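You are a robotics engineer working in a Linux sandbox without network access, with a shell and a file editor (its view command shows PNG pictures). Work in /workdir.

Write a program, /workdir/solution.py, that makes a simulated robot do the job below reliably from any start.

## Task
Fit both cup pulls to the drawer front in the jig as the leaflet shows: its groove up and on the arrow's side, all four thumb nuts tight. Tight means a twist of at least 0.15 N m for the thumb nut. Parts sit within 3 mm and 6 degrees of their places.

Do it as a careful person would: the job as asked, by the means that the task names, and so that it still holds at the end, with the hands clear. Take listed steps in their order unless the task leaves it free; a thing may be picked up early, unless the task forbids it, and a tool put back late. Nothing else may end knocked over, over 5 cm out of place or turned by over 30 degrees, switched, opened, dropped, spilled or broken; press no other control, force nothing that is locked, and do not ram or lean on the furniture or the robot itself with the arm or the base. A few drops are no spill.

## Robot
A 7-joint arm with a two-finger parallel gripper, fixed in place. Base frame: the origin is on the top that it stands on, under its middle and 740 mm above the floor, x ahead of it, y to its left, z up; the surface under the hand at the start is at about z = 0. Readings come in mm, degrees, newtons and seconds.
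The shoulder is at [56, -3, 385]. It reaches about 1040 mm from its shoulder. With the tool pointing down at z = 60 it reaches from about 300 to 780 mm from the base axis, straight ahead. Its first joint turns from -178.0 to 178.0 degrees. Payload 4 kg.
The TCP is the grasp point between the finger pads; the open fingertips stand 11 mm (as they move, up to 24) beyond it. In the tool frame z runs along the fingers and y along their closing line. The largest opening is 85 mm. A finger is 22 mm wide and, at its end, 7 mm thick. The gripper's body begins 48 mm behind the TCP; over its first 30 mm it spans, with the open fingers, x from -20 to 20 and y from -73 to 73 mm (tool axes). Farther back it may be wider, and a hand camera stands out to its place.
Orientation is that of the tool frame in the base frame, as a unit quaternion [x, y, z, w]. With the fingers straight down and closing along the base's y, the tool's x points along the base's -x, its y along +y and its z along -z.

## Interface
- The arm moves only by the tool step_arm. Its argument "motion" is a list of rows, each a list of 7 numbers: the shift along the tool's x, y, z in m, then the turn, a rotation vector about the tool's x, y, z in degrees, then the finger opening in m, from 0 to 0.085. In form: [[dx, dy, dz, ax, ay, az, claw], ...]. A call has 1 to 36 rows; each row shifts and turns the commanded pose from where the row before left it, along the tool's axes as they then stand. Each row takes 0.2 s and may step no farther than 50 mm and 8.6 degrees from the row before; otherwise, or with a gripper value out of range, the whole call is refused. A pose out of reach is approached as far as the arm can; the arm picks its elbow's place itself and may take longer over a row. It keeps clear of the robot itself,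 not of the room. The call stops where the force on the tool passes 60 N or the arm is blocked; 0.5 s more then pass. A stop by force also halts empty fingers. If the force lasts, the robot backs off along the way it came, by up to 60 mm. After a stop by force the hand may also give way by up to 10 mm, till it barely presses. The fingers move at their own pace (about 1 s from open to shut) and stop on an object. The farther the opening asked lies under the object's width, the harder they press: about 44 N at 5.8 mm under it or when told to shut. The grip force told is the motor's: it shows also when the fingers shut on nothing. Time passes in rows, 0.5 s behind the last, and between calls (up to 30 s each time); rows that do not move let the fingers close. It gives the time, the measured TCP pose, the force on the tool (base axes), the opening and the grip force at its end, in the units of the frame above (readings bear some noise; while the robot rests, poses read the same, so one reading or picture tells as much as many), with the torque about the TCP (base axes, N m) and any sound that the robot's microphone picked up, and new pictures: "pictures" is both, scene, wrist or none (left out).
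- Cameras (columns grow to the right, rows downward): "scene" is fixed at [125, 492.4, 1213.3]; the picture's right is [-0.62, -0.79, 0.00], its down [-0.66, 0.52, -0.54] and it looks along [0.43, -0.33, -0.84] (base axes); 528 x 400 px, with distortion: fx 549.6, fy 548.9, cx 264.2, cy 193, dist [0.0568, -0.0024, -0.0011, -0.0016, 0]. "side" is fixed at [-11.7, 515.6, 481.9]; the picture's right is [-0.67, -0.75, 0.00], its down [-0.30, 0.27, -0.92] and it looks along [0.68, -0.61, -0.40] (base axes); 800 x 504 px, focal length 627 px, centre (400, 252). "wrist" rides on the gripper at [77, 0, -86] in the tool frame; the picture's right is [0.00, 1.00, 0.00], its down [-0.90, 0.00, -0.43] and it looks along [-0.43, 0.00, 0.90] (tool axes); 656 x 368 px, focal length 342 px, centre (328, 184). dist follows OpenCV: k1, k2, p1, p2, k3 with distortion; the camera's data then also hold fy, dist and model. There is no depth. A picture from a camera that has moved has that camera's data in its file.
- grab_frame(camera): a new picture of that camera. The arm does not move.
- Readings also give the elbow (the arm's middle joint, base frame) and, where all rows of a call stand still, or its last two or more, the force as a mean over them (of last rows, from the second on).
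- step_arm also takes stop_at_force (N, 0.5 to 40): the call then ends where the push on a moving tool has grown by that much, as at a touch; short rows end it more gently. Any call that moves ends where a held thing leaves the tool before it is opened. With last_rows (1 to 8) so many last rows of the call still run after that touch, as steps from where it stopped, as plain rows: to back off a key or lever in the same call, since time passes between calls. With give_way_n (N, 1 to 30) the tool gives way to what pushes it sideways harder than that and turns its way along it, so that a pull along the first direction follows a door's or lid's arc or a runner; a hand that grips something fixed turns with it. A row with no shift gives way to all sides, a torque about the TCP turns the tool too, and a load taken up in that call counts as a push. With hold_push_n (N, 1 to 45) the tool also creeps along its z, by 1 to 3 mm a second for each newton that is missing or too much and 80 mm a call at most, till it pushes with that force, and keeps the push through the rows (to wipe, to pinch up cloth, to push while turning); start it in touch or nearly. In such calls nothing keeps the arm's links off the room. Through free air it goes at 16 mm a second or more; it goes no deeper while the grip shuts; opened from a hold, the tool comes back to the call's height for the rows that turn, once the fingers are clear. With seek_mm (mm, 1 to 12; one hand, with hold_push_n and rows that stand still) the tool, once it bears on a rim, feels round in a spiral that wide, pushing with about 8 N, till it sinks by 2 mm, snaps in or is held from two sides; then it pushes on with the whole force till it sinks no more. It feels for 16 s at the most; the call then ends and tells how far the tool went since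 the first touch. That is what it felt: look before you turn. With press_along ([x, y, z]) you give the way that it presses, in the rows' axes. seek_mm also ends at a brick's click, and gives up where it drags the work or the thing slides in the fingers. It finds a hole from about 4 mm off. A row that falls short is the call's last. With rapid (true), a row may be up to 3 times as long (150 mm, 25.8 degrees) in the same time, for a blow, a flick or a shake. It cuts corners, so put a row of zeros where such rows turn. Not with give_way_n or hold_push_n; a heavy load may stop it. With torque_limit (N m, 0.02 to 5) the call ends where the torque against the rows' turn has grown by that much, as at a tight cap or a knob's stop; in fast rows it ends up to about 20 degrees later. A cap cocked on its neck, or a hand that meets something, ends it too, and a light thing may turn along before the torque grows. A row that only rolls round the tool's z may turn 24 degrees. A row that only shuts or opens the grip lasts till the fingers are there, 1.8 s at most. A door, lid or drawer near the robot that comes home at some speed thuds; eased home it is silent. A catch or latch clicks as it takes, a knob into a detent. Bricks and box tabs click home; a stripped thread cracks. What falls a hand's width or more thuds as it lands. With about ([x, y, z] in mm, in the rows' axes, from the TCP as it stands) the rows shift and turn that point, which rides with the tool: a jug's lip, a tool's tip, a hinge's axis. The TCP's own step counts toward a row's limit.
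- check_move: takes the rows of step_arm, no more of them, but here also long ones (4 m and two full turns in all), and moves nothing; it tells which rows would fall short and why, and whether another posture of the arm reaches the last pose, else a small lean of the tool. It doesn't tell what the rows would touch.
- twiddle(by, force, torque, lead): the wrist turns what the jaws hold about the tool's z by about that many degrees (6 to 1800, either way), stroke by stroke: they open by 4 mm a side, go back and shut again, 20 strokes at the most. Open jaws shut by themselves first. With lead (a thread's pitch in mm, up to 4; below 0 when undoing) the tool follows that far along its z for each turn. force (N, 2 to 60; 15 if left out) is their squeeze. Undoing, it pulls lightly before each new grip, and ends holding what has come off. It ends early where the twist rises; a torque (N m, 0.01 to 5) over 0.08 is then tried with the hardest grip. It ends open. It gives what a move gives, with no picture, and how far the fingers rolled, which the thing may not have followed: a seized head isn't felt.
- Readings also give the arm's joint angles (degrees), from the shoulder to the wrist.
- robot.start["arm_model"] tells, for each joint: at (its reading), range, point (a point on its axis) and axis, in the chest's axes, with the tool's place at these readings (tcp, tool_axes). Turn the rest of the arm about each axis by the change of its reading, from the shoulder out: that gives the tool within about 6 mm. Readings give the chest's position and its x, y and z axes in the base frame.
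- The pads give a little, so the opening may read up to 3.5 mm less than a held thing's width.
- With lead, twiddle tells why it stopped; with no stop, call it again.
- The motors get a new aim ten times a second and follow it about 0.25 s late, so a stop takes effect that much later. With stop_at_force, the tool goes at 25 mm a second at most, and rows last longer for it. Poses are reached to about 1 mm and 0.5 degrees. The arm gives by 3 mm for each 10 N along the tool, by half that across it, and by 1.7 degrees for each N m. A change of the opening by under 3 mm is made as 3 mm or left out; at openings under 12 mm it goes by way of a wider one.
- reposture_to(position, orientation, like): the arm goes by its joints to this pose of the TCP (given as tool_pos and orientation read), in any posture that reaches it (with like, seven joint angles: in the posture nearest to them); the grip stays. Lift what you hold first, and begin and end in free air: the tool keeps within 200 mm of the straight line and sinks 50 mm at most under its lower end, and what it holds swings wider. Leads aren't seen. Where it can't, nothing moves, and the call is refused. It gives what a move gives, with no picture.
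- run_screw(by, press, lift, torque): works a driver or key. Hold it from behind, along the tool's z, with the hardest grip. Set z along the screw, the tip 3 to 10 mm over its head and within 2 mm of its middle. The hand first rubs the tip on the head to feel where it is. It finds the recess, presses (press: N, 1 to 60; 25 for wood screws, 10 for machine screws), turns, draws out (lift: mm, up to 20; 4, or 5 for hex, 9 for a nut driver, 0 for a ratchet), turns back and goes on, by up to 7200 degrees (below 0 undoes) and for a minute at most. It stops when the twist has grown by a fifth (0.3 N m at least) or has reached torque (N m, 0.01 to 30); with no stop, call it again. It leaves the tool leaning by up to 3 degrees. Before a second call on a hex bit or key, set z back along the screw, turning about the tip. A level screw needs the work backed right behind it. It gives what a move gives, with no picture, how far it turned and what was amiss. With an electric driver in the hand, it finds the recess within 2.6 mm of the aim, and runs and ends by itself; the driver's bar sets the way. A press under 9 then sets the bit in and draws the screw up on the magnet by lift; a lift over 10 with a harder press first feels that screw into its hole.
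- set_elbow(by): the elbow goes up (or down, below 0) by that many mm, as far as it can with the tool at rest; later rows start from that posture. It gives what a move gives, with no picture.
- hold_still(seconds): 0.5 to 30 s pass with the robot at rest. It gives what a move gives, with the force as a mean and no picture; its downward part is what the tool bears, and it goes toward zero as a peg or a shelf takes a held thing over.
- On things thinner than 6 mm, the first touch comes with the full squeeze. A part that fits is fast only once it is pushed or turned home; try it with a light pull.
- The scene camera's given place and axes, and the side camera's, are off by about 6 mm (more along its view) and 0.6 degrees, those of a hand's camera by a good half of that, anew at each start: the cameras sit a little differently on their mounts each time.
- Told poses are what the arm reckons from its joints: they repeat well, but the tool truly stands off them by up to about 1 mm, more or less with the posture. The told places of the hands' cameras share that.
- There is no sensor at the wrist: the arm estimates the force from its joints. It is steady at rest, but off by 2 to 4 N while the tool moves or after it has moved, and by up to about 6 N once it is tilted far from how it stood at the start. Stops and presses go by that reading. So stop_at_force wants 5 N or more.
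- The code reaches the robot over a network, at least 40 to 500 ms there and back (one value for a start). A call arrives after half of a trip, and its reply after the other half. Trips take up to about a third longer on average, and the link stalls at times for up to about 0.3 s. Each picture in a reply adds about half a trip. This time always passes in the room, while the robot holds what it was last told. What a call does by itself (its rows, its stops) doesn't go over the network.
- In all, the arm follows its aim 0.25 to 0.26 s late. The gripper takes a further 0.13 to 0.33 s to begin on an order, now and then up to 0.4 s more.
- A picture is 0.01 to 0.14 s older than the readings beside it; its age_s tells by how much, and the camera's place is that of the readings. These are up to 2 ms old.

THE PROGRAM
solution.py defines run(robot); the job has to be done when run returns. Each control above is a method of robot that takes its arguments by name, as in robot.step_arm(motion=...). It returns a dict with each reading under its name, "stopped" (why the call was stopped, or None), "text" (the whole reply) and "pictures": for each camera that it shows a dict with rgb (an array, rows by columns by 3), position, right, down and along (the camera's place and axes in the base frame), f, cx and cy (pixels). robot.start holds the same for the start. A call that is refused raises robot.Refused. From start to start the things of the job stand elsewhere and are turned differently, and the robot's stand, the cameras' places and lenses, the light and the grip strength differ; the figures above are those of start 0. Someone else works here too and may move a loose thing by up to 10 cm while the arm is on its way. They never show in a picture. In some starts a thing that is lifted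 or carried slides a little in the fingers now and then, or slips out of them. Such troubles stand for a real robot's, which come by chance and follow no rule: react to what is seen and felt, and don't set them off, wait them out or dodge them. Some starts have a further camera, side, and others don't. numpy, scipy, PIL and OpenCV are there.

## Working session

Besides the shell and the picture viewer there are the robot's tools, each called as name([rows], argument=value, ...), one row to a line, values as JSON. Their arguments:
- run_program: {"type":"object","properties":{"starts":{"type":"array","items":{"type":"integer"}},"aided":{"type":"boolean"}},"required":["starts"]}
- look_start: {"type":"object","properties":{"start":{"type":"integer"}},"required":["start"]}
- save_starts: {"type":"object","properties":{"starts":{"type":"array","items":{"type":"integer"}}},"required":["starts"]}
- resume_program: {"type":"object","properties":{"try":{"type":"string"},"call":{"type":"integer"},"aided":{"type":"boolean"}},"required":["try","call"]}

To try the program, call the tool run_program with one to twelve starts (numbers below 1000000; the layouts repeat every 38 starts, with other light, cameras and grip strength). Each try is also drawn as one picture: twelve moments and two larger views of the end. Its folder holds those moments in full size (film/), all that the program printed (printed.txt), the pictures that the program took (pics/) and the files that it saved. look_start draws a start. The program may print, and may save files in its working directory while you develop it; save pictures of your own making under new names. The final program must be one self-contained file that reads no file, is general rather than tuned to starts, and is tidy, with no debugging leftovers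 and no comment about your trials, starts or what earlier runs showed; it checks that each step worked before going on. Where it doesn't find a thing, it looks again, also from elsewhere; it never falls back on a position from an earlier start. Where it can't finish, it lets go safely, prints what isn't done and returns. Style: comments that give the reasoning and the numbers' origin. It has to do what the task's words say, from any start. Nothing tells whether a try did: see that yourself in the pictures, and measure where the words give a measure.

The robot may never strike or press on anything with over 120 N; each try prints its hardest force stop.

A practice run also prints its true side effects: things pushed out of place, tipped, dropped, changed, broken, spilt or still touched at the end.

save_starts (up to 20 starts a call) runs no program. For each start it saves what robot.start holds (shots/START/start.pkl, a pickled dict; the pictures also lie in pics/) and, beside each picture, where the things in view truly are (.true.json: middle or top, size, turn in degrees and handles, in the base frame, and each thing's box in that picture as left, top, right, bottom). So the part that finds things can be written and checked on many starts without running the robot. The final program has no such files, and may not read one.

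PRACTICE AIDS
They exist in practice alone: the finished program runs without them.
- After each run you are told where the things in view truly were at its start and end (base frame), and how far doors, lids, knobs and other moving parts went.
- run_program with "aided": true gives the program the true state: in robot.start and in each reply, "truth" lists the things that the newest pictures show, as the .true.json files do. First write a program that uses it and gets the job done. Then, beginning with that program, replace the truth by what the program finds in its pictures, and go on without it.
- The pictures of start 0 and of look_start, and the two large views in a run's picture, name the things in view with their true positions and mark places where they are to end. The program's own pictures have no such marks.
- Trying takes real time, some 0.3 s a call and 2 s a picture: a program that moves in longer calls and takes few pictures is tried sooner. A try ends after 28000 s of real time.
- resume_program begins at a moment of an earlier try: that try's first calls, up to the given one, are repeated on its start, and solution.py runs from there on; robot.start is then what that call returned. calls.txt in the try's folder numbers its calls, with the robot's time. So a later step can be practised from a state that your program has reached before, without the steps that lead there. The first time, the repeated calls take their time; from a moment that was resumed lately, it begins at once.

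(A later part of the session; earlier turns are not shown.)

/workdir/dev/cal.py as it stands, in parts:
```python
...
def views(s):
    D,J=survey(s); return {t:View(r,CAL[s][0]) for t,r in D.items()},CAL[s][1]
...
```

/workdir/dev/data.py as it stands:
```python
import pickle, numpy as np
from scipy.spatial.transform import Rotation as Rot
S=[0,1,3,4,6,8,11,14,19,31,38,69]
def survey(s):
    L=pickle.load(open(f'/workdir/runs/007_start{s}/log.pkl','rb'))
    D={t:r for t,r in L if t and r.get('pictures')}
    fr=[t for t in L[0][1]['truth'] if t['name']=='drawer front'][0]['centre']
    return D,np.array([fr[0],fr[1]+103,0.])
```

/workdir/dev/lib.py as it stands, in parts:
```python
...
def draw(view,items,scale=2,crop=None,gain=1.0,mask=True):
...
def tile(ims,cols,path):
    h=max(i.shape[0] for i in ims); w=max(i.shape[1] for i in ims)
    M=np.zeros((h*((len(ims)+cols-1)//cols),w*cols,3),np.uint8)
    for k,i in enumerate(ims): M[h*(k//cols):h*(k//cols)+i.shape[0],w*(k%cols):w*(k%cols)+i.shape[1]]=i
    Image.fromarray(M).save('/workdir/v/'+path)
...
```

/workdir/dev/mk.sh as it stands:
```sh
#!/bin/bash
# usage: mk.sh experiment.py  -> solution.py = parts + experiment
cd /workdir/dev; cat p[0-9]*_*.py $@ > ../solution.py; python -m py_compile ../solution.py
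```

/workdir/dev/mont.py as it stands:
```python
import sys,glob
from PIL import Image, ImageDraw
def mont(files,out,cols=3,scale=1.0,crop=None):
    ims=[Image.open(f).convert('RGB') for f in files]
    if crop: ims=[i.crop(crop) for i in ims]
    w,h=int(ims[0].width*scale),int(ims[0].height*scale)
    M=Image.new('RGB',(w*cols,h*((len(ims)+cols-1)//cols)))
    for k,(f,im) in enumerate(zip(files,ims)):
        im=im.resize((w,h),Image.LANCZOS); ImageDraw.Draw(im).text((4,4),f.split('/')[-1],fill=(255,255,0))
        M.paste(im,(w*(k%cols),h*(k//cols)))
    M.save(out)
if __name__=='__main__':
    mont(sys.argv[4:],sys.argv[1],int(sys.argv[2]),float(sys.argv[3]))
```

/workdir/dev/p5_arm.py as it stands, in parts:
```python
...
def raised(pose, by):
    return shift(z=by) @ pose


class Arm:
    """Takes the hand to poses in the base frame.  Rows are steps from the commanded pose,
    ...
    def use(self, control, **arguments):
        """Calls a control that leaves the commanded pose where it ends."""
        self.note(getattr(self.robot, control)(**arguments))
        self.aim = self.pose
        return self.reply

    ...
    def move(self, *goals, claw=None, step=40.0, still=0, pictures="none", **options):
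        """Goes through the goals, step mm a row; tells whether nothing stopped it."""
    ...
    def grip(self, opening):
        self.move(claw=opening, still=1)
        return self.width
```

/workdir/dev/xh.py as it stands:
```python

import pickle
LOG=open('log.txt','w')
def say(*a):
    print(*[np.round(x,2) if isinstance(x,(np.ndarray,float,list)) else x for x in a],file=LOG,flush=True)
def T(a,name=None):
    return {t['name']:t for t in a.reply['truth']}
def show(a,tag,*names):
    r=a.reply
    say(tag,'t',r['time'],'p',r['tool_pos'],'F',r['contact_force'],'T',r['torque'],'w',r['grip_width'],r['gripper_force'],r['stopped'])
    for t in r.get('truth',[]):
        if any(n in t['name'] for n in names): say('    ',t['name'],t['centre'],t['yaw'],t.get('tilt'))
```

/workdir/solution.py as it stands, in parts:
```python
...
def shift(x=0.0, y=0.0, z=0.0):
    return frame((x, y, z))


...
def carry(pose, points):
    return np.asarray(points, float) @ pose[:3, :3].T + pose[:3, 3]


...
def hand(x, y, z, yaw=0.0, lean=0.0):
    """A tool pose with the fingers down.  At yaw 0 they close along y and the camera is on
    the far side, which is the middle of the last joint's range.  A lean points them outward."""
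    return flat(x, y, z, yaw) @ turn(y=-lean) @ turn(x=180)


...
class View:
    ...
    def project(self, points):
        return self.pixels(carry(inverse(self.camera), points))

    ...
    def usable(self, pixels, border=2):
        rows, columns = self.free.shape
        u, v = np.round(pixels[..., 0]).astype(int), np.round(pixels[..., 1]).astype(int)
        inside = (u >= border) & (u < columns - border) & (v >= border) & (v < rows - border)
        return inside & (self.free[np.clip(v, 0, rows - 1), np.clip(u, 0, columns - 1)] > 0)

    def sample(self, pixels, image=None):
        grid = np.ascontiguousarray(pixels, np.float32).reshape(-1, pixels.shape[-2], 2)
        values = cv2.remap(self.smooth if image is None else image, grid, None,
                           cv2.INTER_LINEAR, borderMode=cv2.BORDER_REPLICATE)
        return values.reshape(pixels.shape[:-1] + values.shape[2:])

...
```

View /workdir/v/a.png

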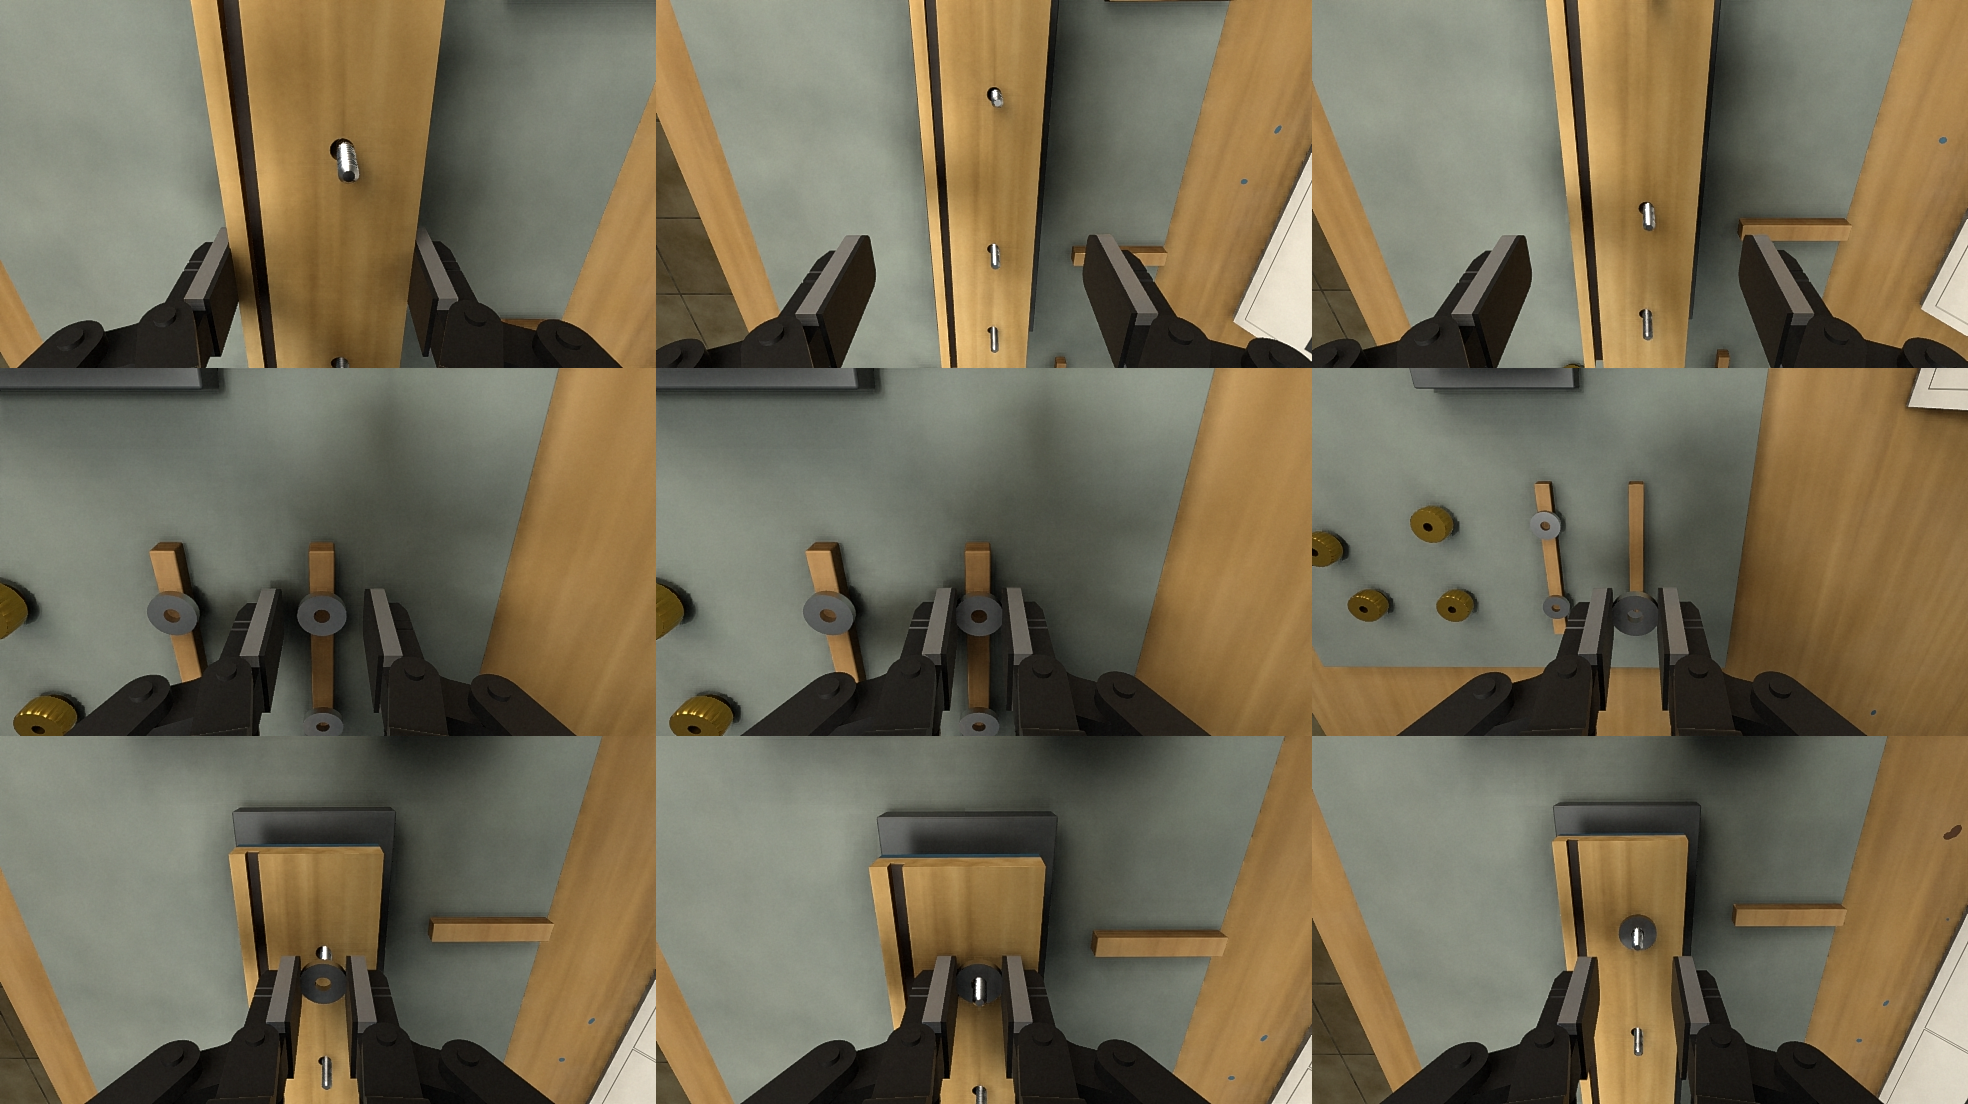

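View /workdir/v/b.png

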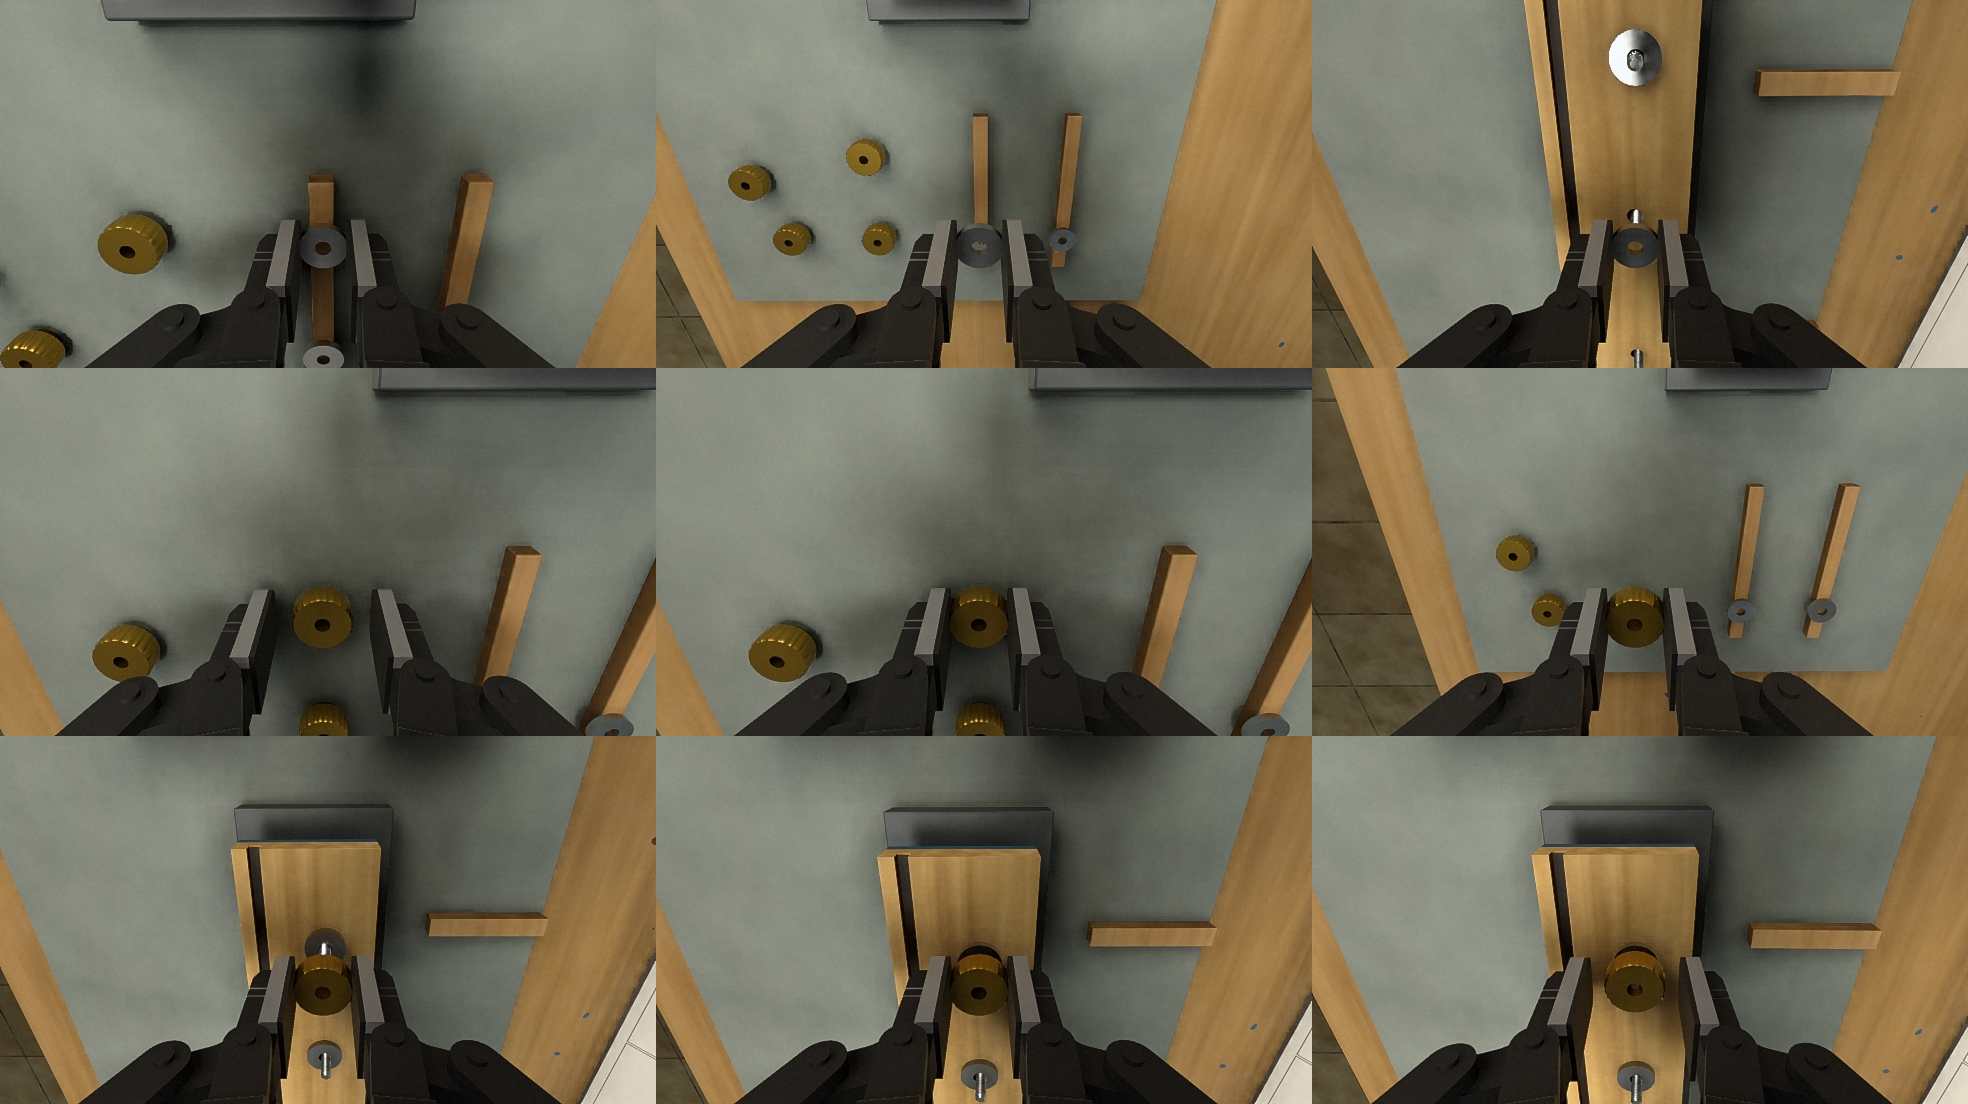

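```bash
cd /workdir; tail -3 runs/010_start1/calls.txt; cd dev; cat > x3.py <<'E'
def run(robot):
    a=Arm(robot); a.claw=a.width
    for i in range(3):
        a.use('twiddle',by=720,lead=0.8,torque=0.25); say(a.reply['text']); say([k for k in a.reply]); a.claw=a.width
        a.move(pictures='wrist'); show(a,'tw','nut'); 
    a.move(raised(a.pose,30),still=2,pictures='wrist')
    # can a plain roll measure the twist?
    a.move(raised(a.pose,-30),step=10,still=2); a.grip(0); show(a,'g')
    for i in range(2):
        r=a.use('step_arm',motion=[[0,0,0,0,0,2,0]]*8,torque_limit=0.2,pictures='none'); say(r['text'])
        r=a.use('hold_still',seconds=1); show(a,'h')
    a.grip(33); r=a.use('hold_still',seconds=1); show(a,'h')
E
./mk.sh xh.py x3.py
```

```text
117 334.8 s step_arm
118 394.1 s twiddle
119 395.1 s step_arm
```

resume_program(try="010_start1", call=119, aided=true)

```text
start 1: the program crashed; ended at 410 s after 1 calls; force stops 0; side effects: none; picture: runs/011_start1/film.png
truly, at the start (base frame, mm): drawer front middle [650.0, -93.0, 27.0], turned -180.0 degrees; copper cup pull middle [915.0, -40.0, 41.0], turned -180.0 degrees; copper cup pull middle [915.0, 75.0, 41.0], turned -180.0 degrees; thick washer middle [415.0, -60.0, 19.0], turned -180.0 degrees; thick washer middle [355.0, -60.0, 19.0], turned -180.0 degrees; thick washer middle [415.0, -5.0, 19.0], turned -180.0 degrees; thick washer middle [355.0, -5.0, 19.0], turned -180.0 degrees; thumb nut middle [415.0, 65.0, 16.0], turned 180.0 degrees; thumb nut middle [355.0, 65.0, 16.0], turned 180.0 degrees; thumb nut middle [398.0, 141.0, 16.0], turned -94.0 degrees; thumb nut middle [355.0, 125.0, 16.0], turned 180.0 degrees; drawer leaflet middle [688.0, -314.0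, 133.0], turned 178.0 degrees
truly, at the end (base frame, mm): drawer front middle [651.0, 10.0, 63.0], turned -179.0 degrees; copper cup pull middle [725.0, 10.0, 57.0], turned -180.0 degrees; copper cup pull middle [576.0, 10.0, 57.0], turned -180.0 degrees; thick washer middle [758.0, 5.0, 72.0], turned 180.0 degrees; thick washer middle [355.0, -60.0, 19.0], turned -180.0 degrees; thick washer middle [694.0, 4.0, 72.0], turned 174.0 degrees; thick washer middle [355.0, -5.0, 19.0], turned -180.0 degrees; thumb nut middle [757.0, 4.0, 80.0], turned 158.0 degrees; thumb nut middle [355.0, 65.0, 16.0], turned -180.0 degrees; thumb nut middle [398.0, 141.0, 16.0], turned -94.0 degrees; thumb nut middle [355.0, 125.0, 16.0], turned -180.0 degrees; pull jig middle [650.0, 10.0, 32.0], turned -180.0 degrees; drawer project board middle [650.0, 30.0, 19.0], turned -180.0 degrees; drawer leaflet middle [688.0, -314.0, 133.0], turned 178.0 degrees
Traceback (most recent call last):
  File "solution.py", line 390, in run
    a.use('twiddle',by=720,lead=0.8,torque=0.25); say(a.reply['text']); say([k for k in a.reply]); a.claw=a.width
                                                                        ~~~^^^^^^^^^^^^^^^^^^^^^^
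  File "solution.py", line 379, in say
    print(*[np.round(x,2) if isinstance(x,(np.ndarray,float,list)) else x for x in a],file=LOG,flush=True)
            ~~~~~~~~^^^^^
numpy._core._exceptions._UFuncNoLoopError: ufunc 'multiply' did not contain a loop with signature matching types (dtype('<U14'), dtype('float64')) -> None
```

```bash
cd /workdir; d=$(ls -d runs/011*); echo $d; grep -v -E "^(joint|elbow|chest|time)" $d/log.txt | grep -v -E "\[(355|415|398)\. .* 1[69]\.\]" | cut -c1-400
```

```text
runs/011_start1
tool_pos: [757.1, 3.6, 102.6]
orientation: [0.979, 0.201, -0.002, -0.014]
contact_force: [0.4, -1.2, 0.9]
mean force: [0.41, -1.03, 0.9]
torque: [0.0, 0.09, -0.02]
grip_width: 33.5
gripper_force: 0.1
fingers rolled: 27.0
strokes: 2
stopped: the twist at the wrist rose to the torque asked for
```

```bash
cd /workdir/dev; sed -i 's/say(\[k for k in a.reply\]); //' x3.py; ./mk.sh xh.py x3.py
```

```text
(no output)
```

resume_program(try="010_start1", call=119, aided=true)

```text
start 1: the program ran to its end; ended at 454 s after 15 calls; force stops 0; side effects: none; picture: runs/012_start1/film.png
truly, at the start (base frame, mm): drawer front middle [650.0, -93.0, 27.0], turned -180.0 degrees; copper cup pull middle [915.0, -40.0, 41.0], turned -180.0 degrees; copper cup pull middle [915.0, 75.0, 41.0], turned -180.0 degrees; thick washer middle [415.0, -60.0, 19.0], turned -180.0 degrees; thick washer middle [355.0, -60.0, 19.0], turned -180.0 degrees; thick washer middle [415.0, -5.0, 19.0], turned -180.0 degrees; thick washer middle [355.0, -5.0, 19.0], turned -180.0 degrees; thumb nut middle [415.0, 65.0, 16.0], turned 180.0 degrees; thumb nut middle [355.0, 65.0, 16.0], turned 180.0 degrees; thumb nut middle [398.0, 141.0, 16.0],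 turned -94.0 degrees; thumb nut middle [355.0, 125.0, 16.0], turned 180.0 degrees; drawer leaflet middle [688.0, -314.0, 133.0], turned 178.0 degrees
truly, at the end (base frame, mm): drawer front middle [651.0, 10.0, 63.0], turned -180.0 degrees; copper cup pull middle [725.0, 10.0, 57.0], turned 180.0 degrees; copper cup pull middle [575.0, 11.0, 57.0], turned -180.0 degrees; thick washer middle [758.0, 4.0, 72.0], turned 179.0 degrees; thick washer middle [355.0, -60.0, 19.0], turned -180.0 degrees; thick washer middle [693.0, 4.0, 72.0], turned 173.0 degrees; thick washer middle [355.0, -5.0, 19.0], turned -180.0 degrees; thumb nut middle [757.0, 4.0, 80.0], turned 150.0 degrees; thumb nut middle [355.0, 65.0, 16.0], turned -180.0 degrees; thumb nut middle [398.0, 141.0, 16.0], turned -94.0 degrees; thumb nut middle [355.0, 125.0, 16.0], turned -180.0 degrees; pull jig middle [650.0, 10.0, 32.0], turned -180.0 degrees; drawer project board middle [650.0, 30.0, 19.0], turned -180.0 degrees; drawer leaflet middle [688.0, -314.0, 133.0], turned 178.0 degrees
```

```bash
cd /workdir; d=$(ls -d runs/012*); echo $d; grep -v -E "^(joint|elbow|chest|time)" $d/log.txt | grep -v -E "\[(355|415|398)\. .* 1[69]\.\]" | cut -c1-300
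```

```text
runs/012_start1
tool_pos: [756.7, 3.7, 102.1]
orientation: [0.98, 0.198, -0.004, -0.011]
contact_force: [0.1, -0.3, -0.7]
mean force: [0.2, -0.1, -0.62]
torque: [-0.15, 0.06, -0.06]
grip_width: 33.5
gripper_force: 0.1
fingers rolled: 27.0
strokes: 2
stopped: the twist at the wrist rose to the torque asked for
tw t 411.7 p [756.7   3.6 102.2] F [ 0.1 -0.3 -0.7] T [-0.14  0.05 -0.05] w 33.5 0.1 None
     thumb nut [757.   4.  80.] 158.0 0
tool_pos: [756.6, 3.5, 102.2]
orientation: [0.989, 0.145, -0.002, -0.011]
contact_force: [0.0, -0.6, 1.9]
mean force: [-0.04, -0.38, 1.81]
torque: [-0.14, 0.08, 0.08]
grip_width: 32.5
gripper_force: 0.0
fingers rolled: 2.0
strokes: 2
stopped: the twist at the wrist rose to the torque asked for
tw t 425.1 p [756.6   3.5 102.2] F [ 0.  -0.6  1.8] T [-0.13  0.1   0.07] w 32.5 0.1 None
     thumb nut [757.   4.  80.] 153.0 0
tool_pos: [756.2, 3.8, 102.2]
orientation: [0.994, 0.106, -0.001, -0.01]
contact_force: [0.2, -1.4, 1.3]
mean force: [0.18, -1.31, 1.27]
torque: [0.14, 0.04, -0.02]
grip_width: 32.5
gripper_force: 0.1
fingers rolled: 2.0
strokes: 2
stopped: the twist at the wrist rose to the torque asked for
tw t 438.5 p [756.2   3.8 102.2] F [ 0.2 -1.4  1.2] T [ 0.14  0.05 -0.01] w 32.5 0.2 None
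     thumb nut [757.   4.  80.] 151.0 0
g t 444.0 p [756.6   3.6 103. ] F [-0.2  0.   1.2] T [ 0.11  0.   -0.04] w 21.6 32.8 None
tool_pos: [756.3, 3.4, 103.0]
orientation: [0.995, 0.096, -0.001, -0.009]
contact_force: [-2.2, 0.3, 1.6]
torque: [-0.08, -0.26, -0.05]
grip_width: 21.6
gripper_force: 32.7
stopped in row 3: the torque grew by the amount asked; the commanded pose is now the measured one
h t 447.2 p [756.3   3.4 103. ] F [-2.4 -0.2  1.4] T [-0.1  -0.26 -0.04] w 21.6 32.8 None
tool_pos: [756.4, 3.6, 103.0]
orientation: [0.996, 0.085, -0.001, -0.008]
contact_force: [-2.1, 0.0, 1.3]
torque: [0.0, -0.3, -0.08]
grip_width: 21.6
gripper_force: 32.5
stopped in row 2: the torque grew by the amount asked; the commanded pose is now the measured one
h t 450.4 p [756.4   3.6 103. ] F [-2.2  0.   1.3] T [-0.01 -0.31 -0.07] w 21.6 32.7 None
h t 453.9 p [756.4   3.6 102.9] F [-1.7 -0.2  1.1] T [ 0.   -0.32 -0.04] w 33.5 0.1 None
```

```bash
cd /workdir/dev; cat > x3.py <<'E'
def run(robot):
    a=Arm(robot); a.claw=a.width
    for tq in (0.06,0.1,0.15,0.2,0.3,0.3,0.4,0.4,0.5,0.6):
        a.use('twiddle',by=120,lead=0.8,torque=tq); say(tq,a.reply['fingers rolled'],a.reply['strokes'],a.reply['stopped'],[k for k in a.reply if 'sound' in k].__repr__()); a.claw=a.width
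        a.move(pictures='wrist'); show(a,'tw','nut'); 
E
./mk.sh xh.py x3.py
```

```text
(no output)
```

resume_program(try="010_start1", call=119, aided=true)

```text
start 1: the program ran to its end; ended at 545 s after 20 calls; force stops 0; side effects: none; picture: runs/013_start1/film.png
truly, at the start (base frame, mm): drawer front middle [650.0, -93.0, 27.0], turned -180.0 degrees; copper cup pull middle [915.0, -40.0, 41.0], turned -180.0 degrees; copper cup pull middle [915.0, 75.0, 41.0], turned -180.0 degrees; thick washer middle [415.0, -60.0, 19.0], turned -180.0 degrees; thick washer middle [355.0, -60.0, 19.0], turned -180.0 degrees; thick washer middle [415.0, -5.0, 19.0], turned -180.0 degrees; thick washer middle [355.0, -5.0, 19.0], turned -180.0 degrees; thumb nut middle [415.0, 65.0, 16.0], turned 180.0 degrees; thumb nut middle [355.0, 65.0, 16.0], turned 180.0 degrees; thumb nut middle [398.0, 141.0, 16.0], turned -94.0 degrees; thumb nut middle [355.0, 125.0, 16.0], turned 180.0 degrees; drawer leaflet middle [688.0, -314.0, 133.0], turned 178.0 degrees
truly, at the end (base frame, mm): drawer front middle [651.0, 11.0, 63.0], turned 180.0 degrees; copper cup pull middle [725.0, 10.0, 57.0], turned 179.0 degrees; copper cup pull middle [576.0, 11.0, 57.0], turned 180.0 degrees; thick washer middle [757.0, 4.0, 72.0], turned 178.0 degrees; thick washer middle [355.0, -60.0, 19.0], turned 180.0 degrees; thick washer middle [693.0, 4.0, 72.0], turned 172.0 degrees; thick washer middle [355.0, -5.0, 19.0], turned 180.0 degrees; thumb nut middle [757.0, 4.0, 80.0], turned 144.0 degrees; thumb nut middle [355.0, 65.0, 16.0], turned 180.0 degrees; thumb nut middle [398.0, 141.0, 16.0], turned -94.0 degrees; thumb nut middle [355.0, 125.0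, 16.0], turned 180.0 degrees; pull jig middle [650.0, 10.0, 32.0], turned 180.0 degrees; drawer project board middle [650.0, 30.0, 19.0], turned 180.0 degrees; drawer leaflet middle [688.0, -314.0, 133.0], turned 178.0 degrees
```

```bash
cd /workdir; d=$(ls -d runs/013*); echo $d; grep -v -E "^(joint|elbow|chest|time)" $d/log.txt | grep -v -E "\[(355|415|398)\. .* 1[69]\.\]" | cut -c1-300
```

```text
runs/013_start1
0.06 1.0 2 the twist at the wrist rose to the torque asked for []
tw t 408.2 p [756.7   4.2 102. ] F [ 1.4 -1.   1.8] T [0.01 0.24 0.05] w 32.8 0.1 None
     thumb nut [757.   5.  80.] 179.0 0
0.1 2.0 2 the twist at the wrist rose to the torque asked for []
tw t 421.5 p [756.5   4.1 102. ] F [1.6 1.1 1. ] T [-0.22  0.3   0.03] w 32.8 0.1 None
     thumb nut [757.   4.  80.] 174.0 0
0.15 2.0 2 the twist at the wrist rose to the torque asked for []
tw t 434.9 p [757.1   3.8 101.8] F [ 2.4 -2.3  1.9] T [0.31 0.36 0.08] w 32.8 0.1 None
     thumb nut [757.   4.  80.] 165.0 0
0.2 2.0 2 the twist at the wrist rose to the torque asked for []
tw t 448.3 p [756.9   3.4 101.7] F [-0.7 -0.7  2. ] T [ 0.08 -0.09 -0.01] w 32.8 0.0 None
     thumb nut [757.   4.  80.] 160.0 0
0.3 21.0 2 the twist at the wrist rose to the torque asked for []
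tw t 462.8 p [756.9   3.6 102. ] F [-0.6 -2.1  0.1] T [ 0.16  0.05 -0.15] w 33.5 0.1 None
     thumb nut [757.   4.  80.] 153.0 0
0.3 2.0 2 the twist at the wrist rose to the torque asked for []
tw t 476.2 p [756.8   3.3 101.8] F [ 0.5 -0.5  0.9] T [ 0.02  0.25 -0.02] w 32.8 0.0 None
     thumb nut [757.   4.  80.] 151.0 0
0.4 120.0 2 None []
tw t 487.1 p [757.    3.8 101.8] F [-1.1  0.   1.9] T [-0.07 -0.12 -0.08] w 32.5 0.0 None
     thumb nut [757.   4.  80.] 148.0 0
0.4 120.0 2 None []
tw t 506.6 p [757.1   3.4 101.7] F [ 1.3 -0.2  1. ] T [ 0.03  0.14 -0.07] w 32.5 0.0 None
     thumb nut [757.   4.  80.] 147.0 0
0.5 120.0 2 None []
tw t 525.5 p [757.6   3.4 101.8] F [1.4 0.2 1.4] T [-0.08  0.26 -0.18] w 32.5 0.1 None
     thumb nut [757.   4.  80.] 146.0 0
0.6 120.0 2 None []
tw t 544.7 p [757.6   3.5 101.6] F [-1.2 -1.4  1.5] T [ 0.2  -0.15 -0.08] w 32.5 0.1 None
     thumb nut [757.   4.  80.] 144.0 0
```

```bash
cd /workdir/dev; df -h /workdir | tail -1
cat > t4.py <<'E'
from cal import *
def col(v,J,pts):
    px=v.project(carry(J,pts)); ok=v.usable(px); return v.sample(px[None])[0][ok]
def grid(x0,x1,y0,y1,z): return np.array([(x,y,z) for x in np.linspace(x0,x1,12) for y in np.linspace(y0,y1,8)])
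for s in S:
    V,J=views(s)
    mat=np.median(col(V['over'],J,grid(-150,150,70,160,9)),0)
    out=[]
    for n,t,g in [('mat2','small',grid(-220,-190,-60,120,9)),('mat3','pulls',grid(335,350,-60,120,9)),('base','over',grid(45,100,-20,20,25)),('block','c0',grid(14,20,-20,20,54)),('front','over',grid(-100,100,-128,-90,35)),('table','pulls',grid(380,420,-100,100,0)),('cu','pulls',np.vstack([grid(240,290,55,80,38),grid(240,290,-60,-35,38)])),('nut','small',grid(-240,-230,59,62,22))]:
        c=col(V[t],J,g)/mat; m=np.median(c,0); out.append('%s %.2f %.2f %.2f'%(n,m[1],np.log(m[0]/m[1]),np.log(m[1]/m[2])))
    print(s,mat.round(),' | '.join(out))
E
python t4.py
```

```text
/dev/vda        252G  2.0G   80G   3% /
0 [124. 123. 105.] mat2 0.88 -0.00 0.01 | mat3 0.89 0.01 0.01 | base 0.69 0.03 -0.05 | block 0.84 0.28 0.39 | front 1.10 0.26 0.43 | table 0.82 0.27 0.36 | cu 0.46 0.61 0.48 | nut 1.43 0.24 0.76
1 [144. 149. 135.] mat2 1.01 -0.00 0.00 | mat3 0.81 0.01 0.01 | base 0.82 0.03 -0.06 | block 0.88 0.28 0.34 | front 1.11 0.26 0.39 | table 0.77 0.29 0.37 | cu 0.39 0.72 0.72 | nut 1.70 0.04 0.52
3 [146. 139. 111.] mat2 0.94 0.01 0.02 | mat3 0.78 0.00 0.00 | base 0.89 0.05 -0.04 | block 0.70 0.26 0.37 | front 0.99 0.26 0.42 | table 0.75 0.29 0.41 | cu 0.42 0.74 0.80 | nut 1.75 -0.00 0.42
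4 [112. 113.  99.] mat2 1.02 0.00 -0.01 | mat3 0.87 0.02 -0.00 | base 0.71 0.02 -0.08 | block 0.99 0.29 0.36 | front 1.22 0.25 0.38 | table 0.79 0.31 0.41 | cu 0.40 0.77 0.74 | nut 1.47 0.24 0.75
6 [133. 141. 132.] mat2 0.84 -0.00 0.01 | mat3 0.87 0.01 0.01 | base 0.83 0.04 -0.05 | block 0.79 0.28 0.37 | front 1.02 0.26 0.43 | table 0.81 0.30 0.38 | cu 0.44 0.73 0.70 | nut 1.47 0.25 0.71
8 [135. 141. 126.] mat2 0.92 0.02 0.01 | mat3 0.81 0.01 0.00 | base 0.73 0.06 -0.04 | block 0.75 0.30 0.34 | front 1.18 0.29 0.42 | table 0.73 0.32 0.44 | cu 0.40 0.77 0.77 | nut 1.66 0.12 0.53
11 [147. 144. 132.] mat2 0.84 -0.00 -0.00 | mat3 0.70 -0.00 -0.00 | base 0.74 0.02 -0.08 | block 0.72 0.31 0.37 | front 1.19 0.25 0.38 | table 0.66 0.29 0.40 | cu 0.33 0.76 0.76 | nut 0.83 0.01 0.01
14 [134. 142. 129.] mat2 1.17 0.01 0.00 | mat3 0.91 0.00 -0.00 | base 0.79 0.04 -0.05 | block 0.82 0.27 0.34 | front 1.16 0.27 0.40 | table 0.86 0.28 0.36 | cu 0.47 0.72 0.73 | nut 1.69 0.12 0.64
19 [124. 131. 122.] mat2 0.81 -0.01 -0.00 | mat3 0.90 0.01 0.02 | base 0.82 0.03 -0.07 | block 0.79 0.29 0.36 | front 1.11 0.27 0.38 | table 0.87 0.29 0.40 | cu 0.49 0.71 0.62 | nut 1.44 0.22 0.66
31 [117. 117. 101.] mat2 0.96 -0.01 0.00 | mat3 0.85 0.02 0.01 | base 0.73 0.04 -0.05 | block 0.84 0.29 0.39 | front 1.15 0.27 0.43 | table 0.82 0.29 0.41 | cu 0.31 0.80 0.94 | nut 1.45 0.26 0.84
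38 [142. 150. 136.] mat2 0.88 0.01 0.01 | mat3 0.76 0.00 0.00 | base 0.79 0.04 -0.05 | block 0.66 0.30 0.36 | front 1.19 0.26 0.40 | table 0.72 0.29 0.40 | cu 0.38 0.69 0.36 | nut 1.59 0.12 0.54
69 [149. 144. 125.] mat2 1.04 -0.00 -0.00 | mat3 0.89 0.02 0.01 | base 0.80 0.03 -0.06 | block 0.85 0.28 0.37 | front 1.19 0.25 0.39 | table 0.85 0.28 0.38 | cu 0.35 0.69 0.81 | nut 1.77 -0.03 0.45
```

```bash
cd /workdir; ls runs/009_start1/pics | grep png | tr '\n' ' '; python dev/mont.py v/a.png 3 1 $(ls runs/009_start1/pics/*wrist.png | sed -n '3,8p;16,18p')
```

```text
000_scene.png 000_side.png 000_wrist.png 004_wrist.png 012_wrist.png 014_wrist.png 017_wrist.png 022_wrist.png 023_wrist.png 026_wrist.png 027_wrist.png 033_wrist.png 035_wrist.png 038_wrist.png 042_wrist.png 043_wrist.png 046_wrist.png 049_wrist.png 059_wrist.png 062_wrist.png 070_wrist.png 072_wrist.png 
```

View /workdir/v/a.png

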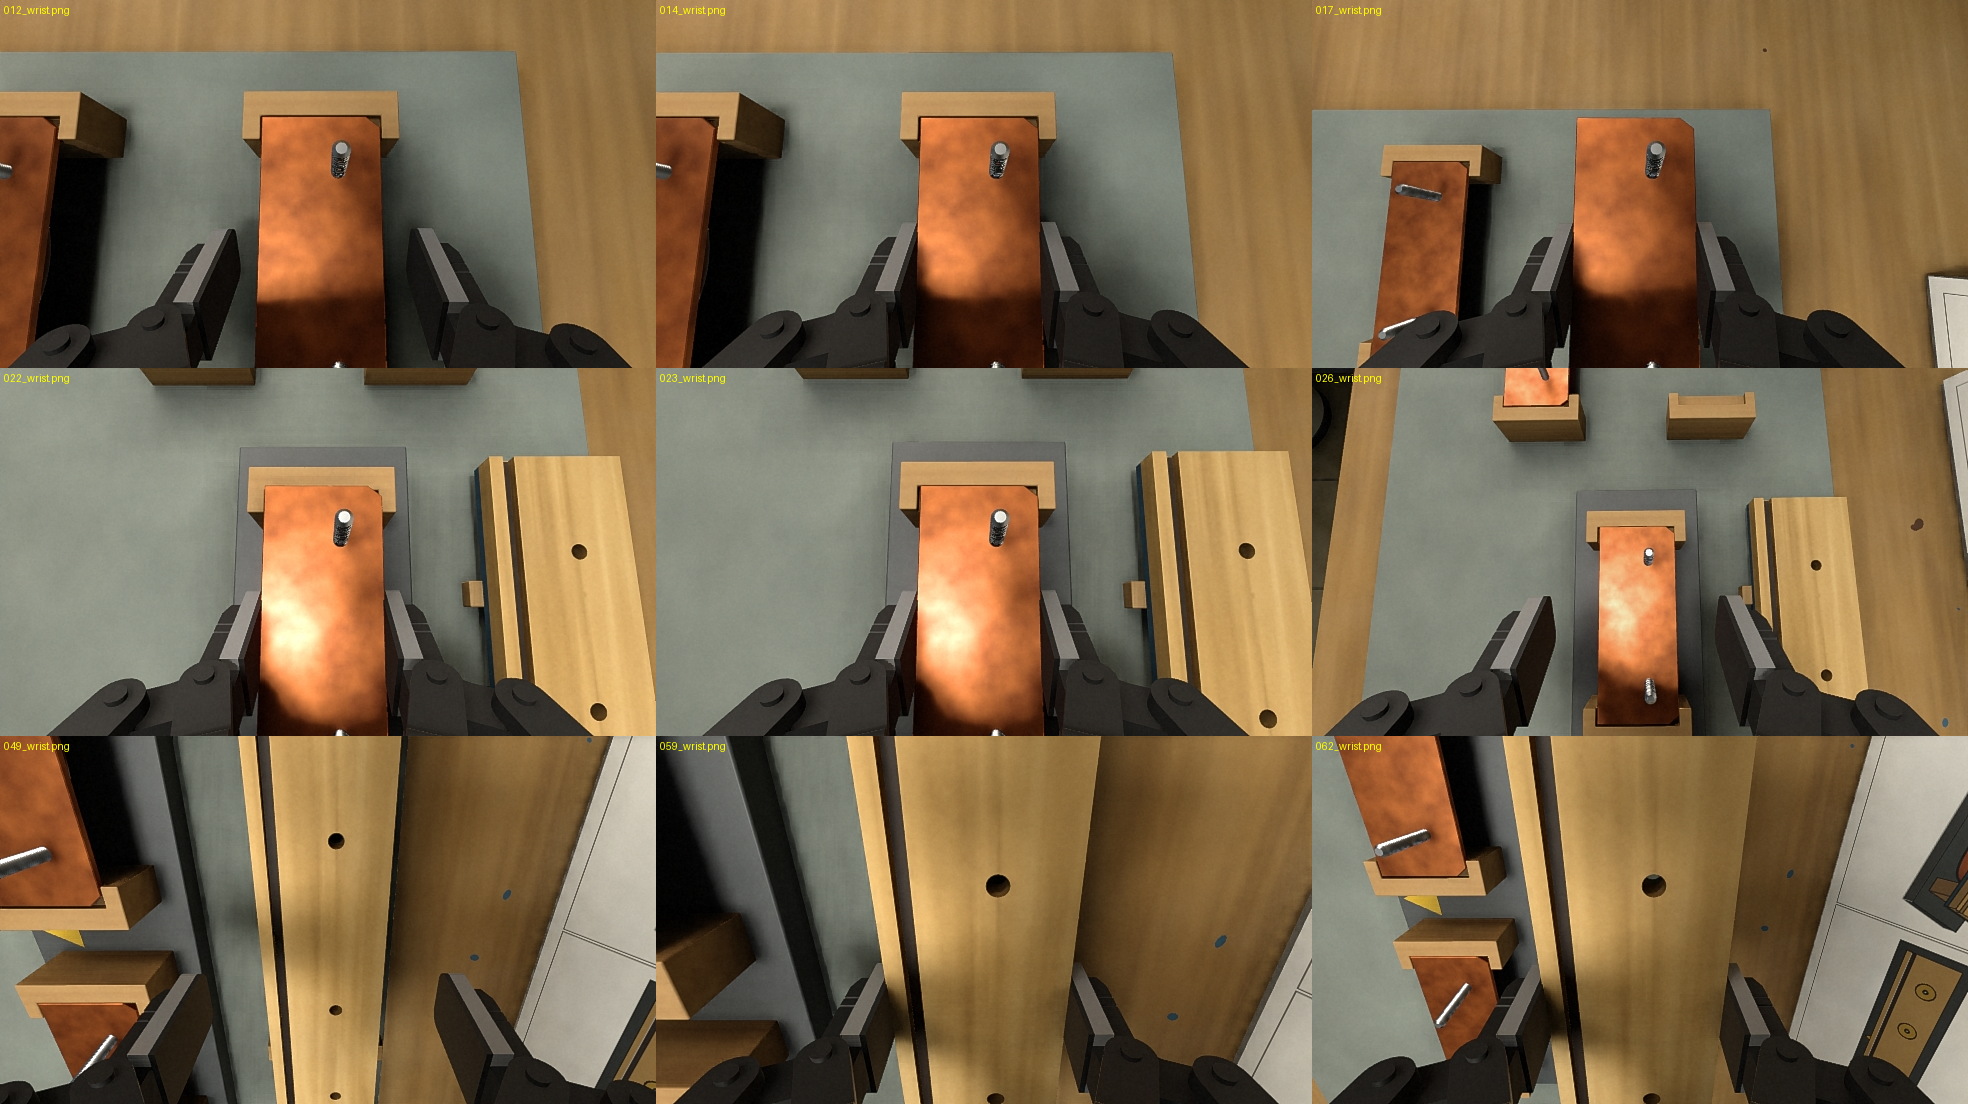

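```bash
cd /workdir/dev; cat > t5.py <<'E'
from cal import *
ims=[]
for s,t,crop in ((0,'pullL',(400,140,620,270)),(0,'pullR',(190,110,410,260)),(31,'pullL',(250,190,470,330)),(1,'pullL',(400,120,620,350)),(1,'pullR',(50,120,270,350)),(1,'pullR',(230,120,420,360))):
    V,J=views(s); ims.append(draw(V[t],[],3,crop,gain=1.6,mask=False))
tile(ims,3,'a.png')
E
python t5.py
```

```text
(no output)
```

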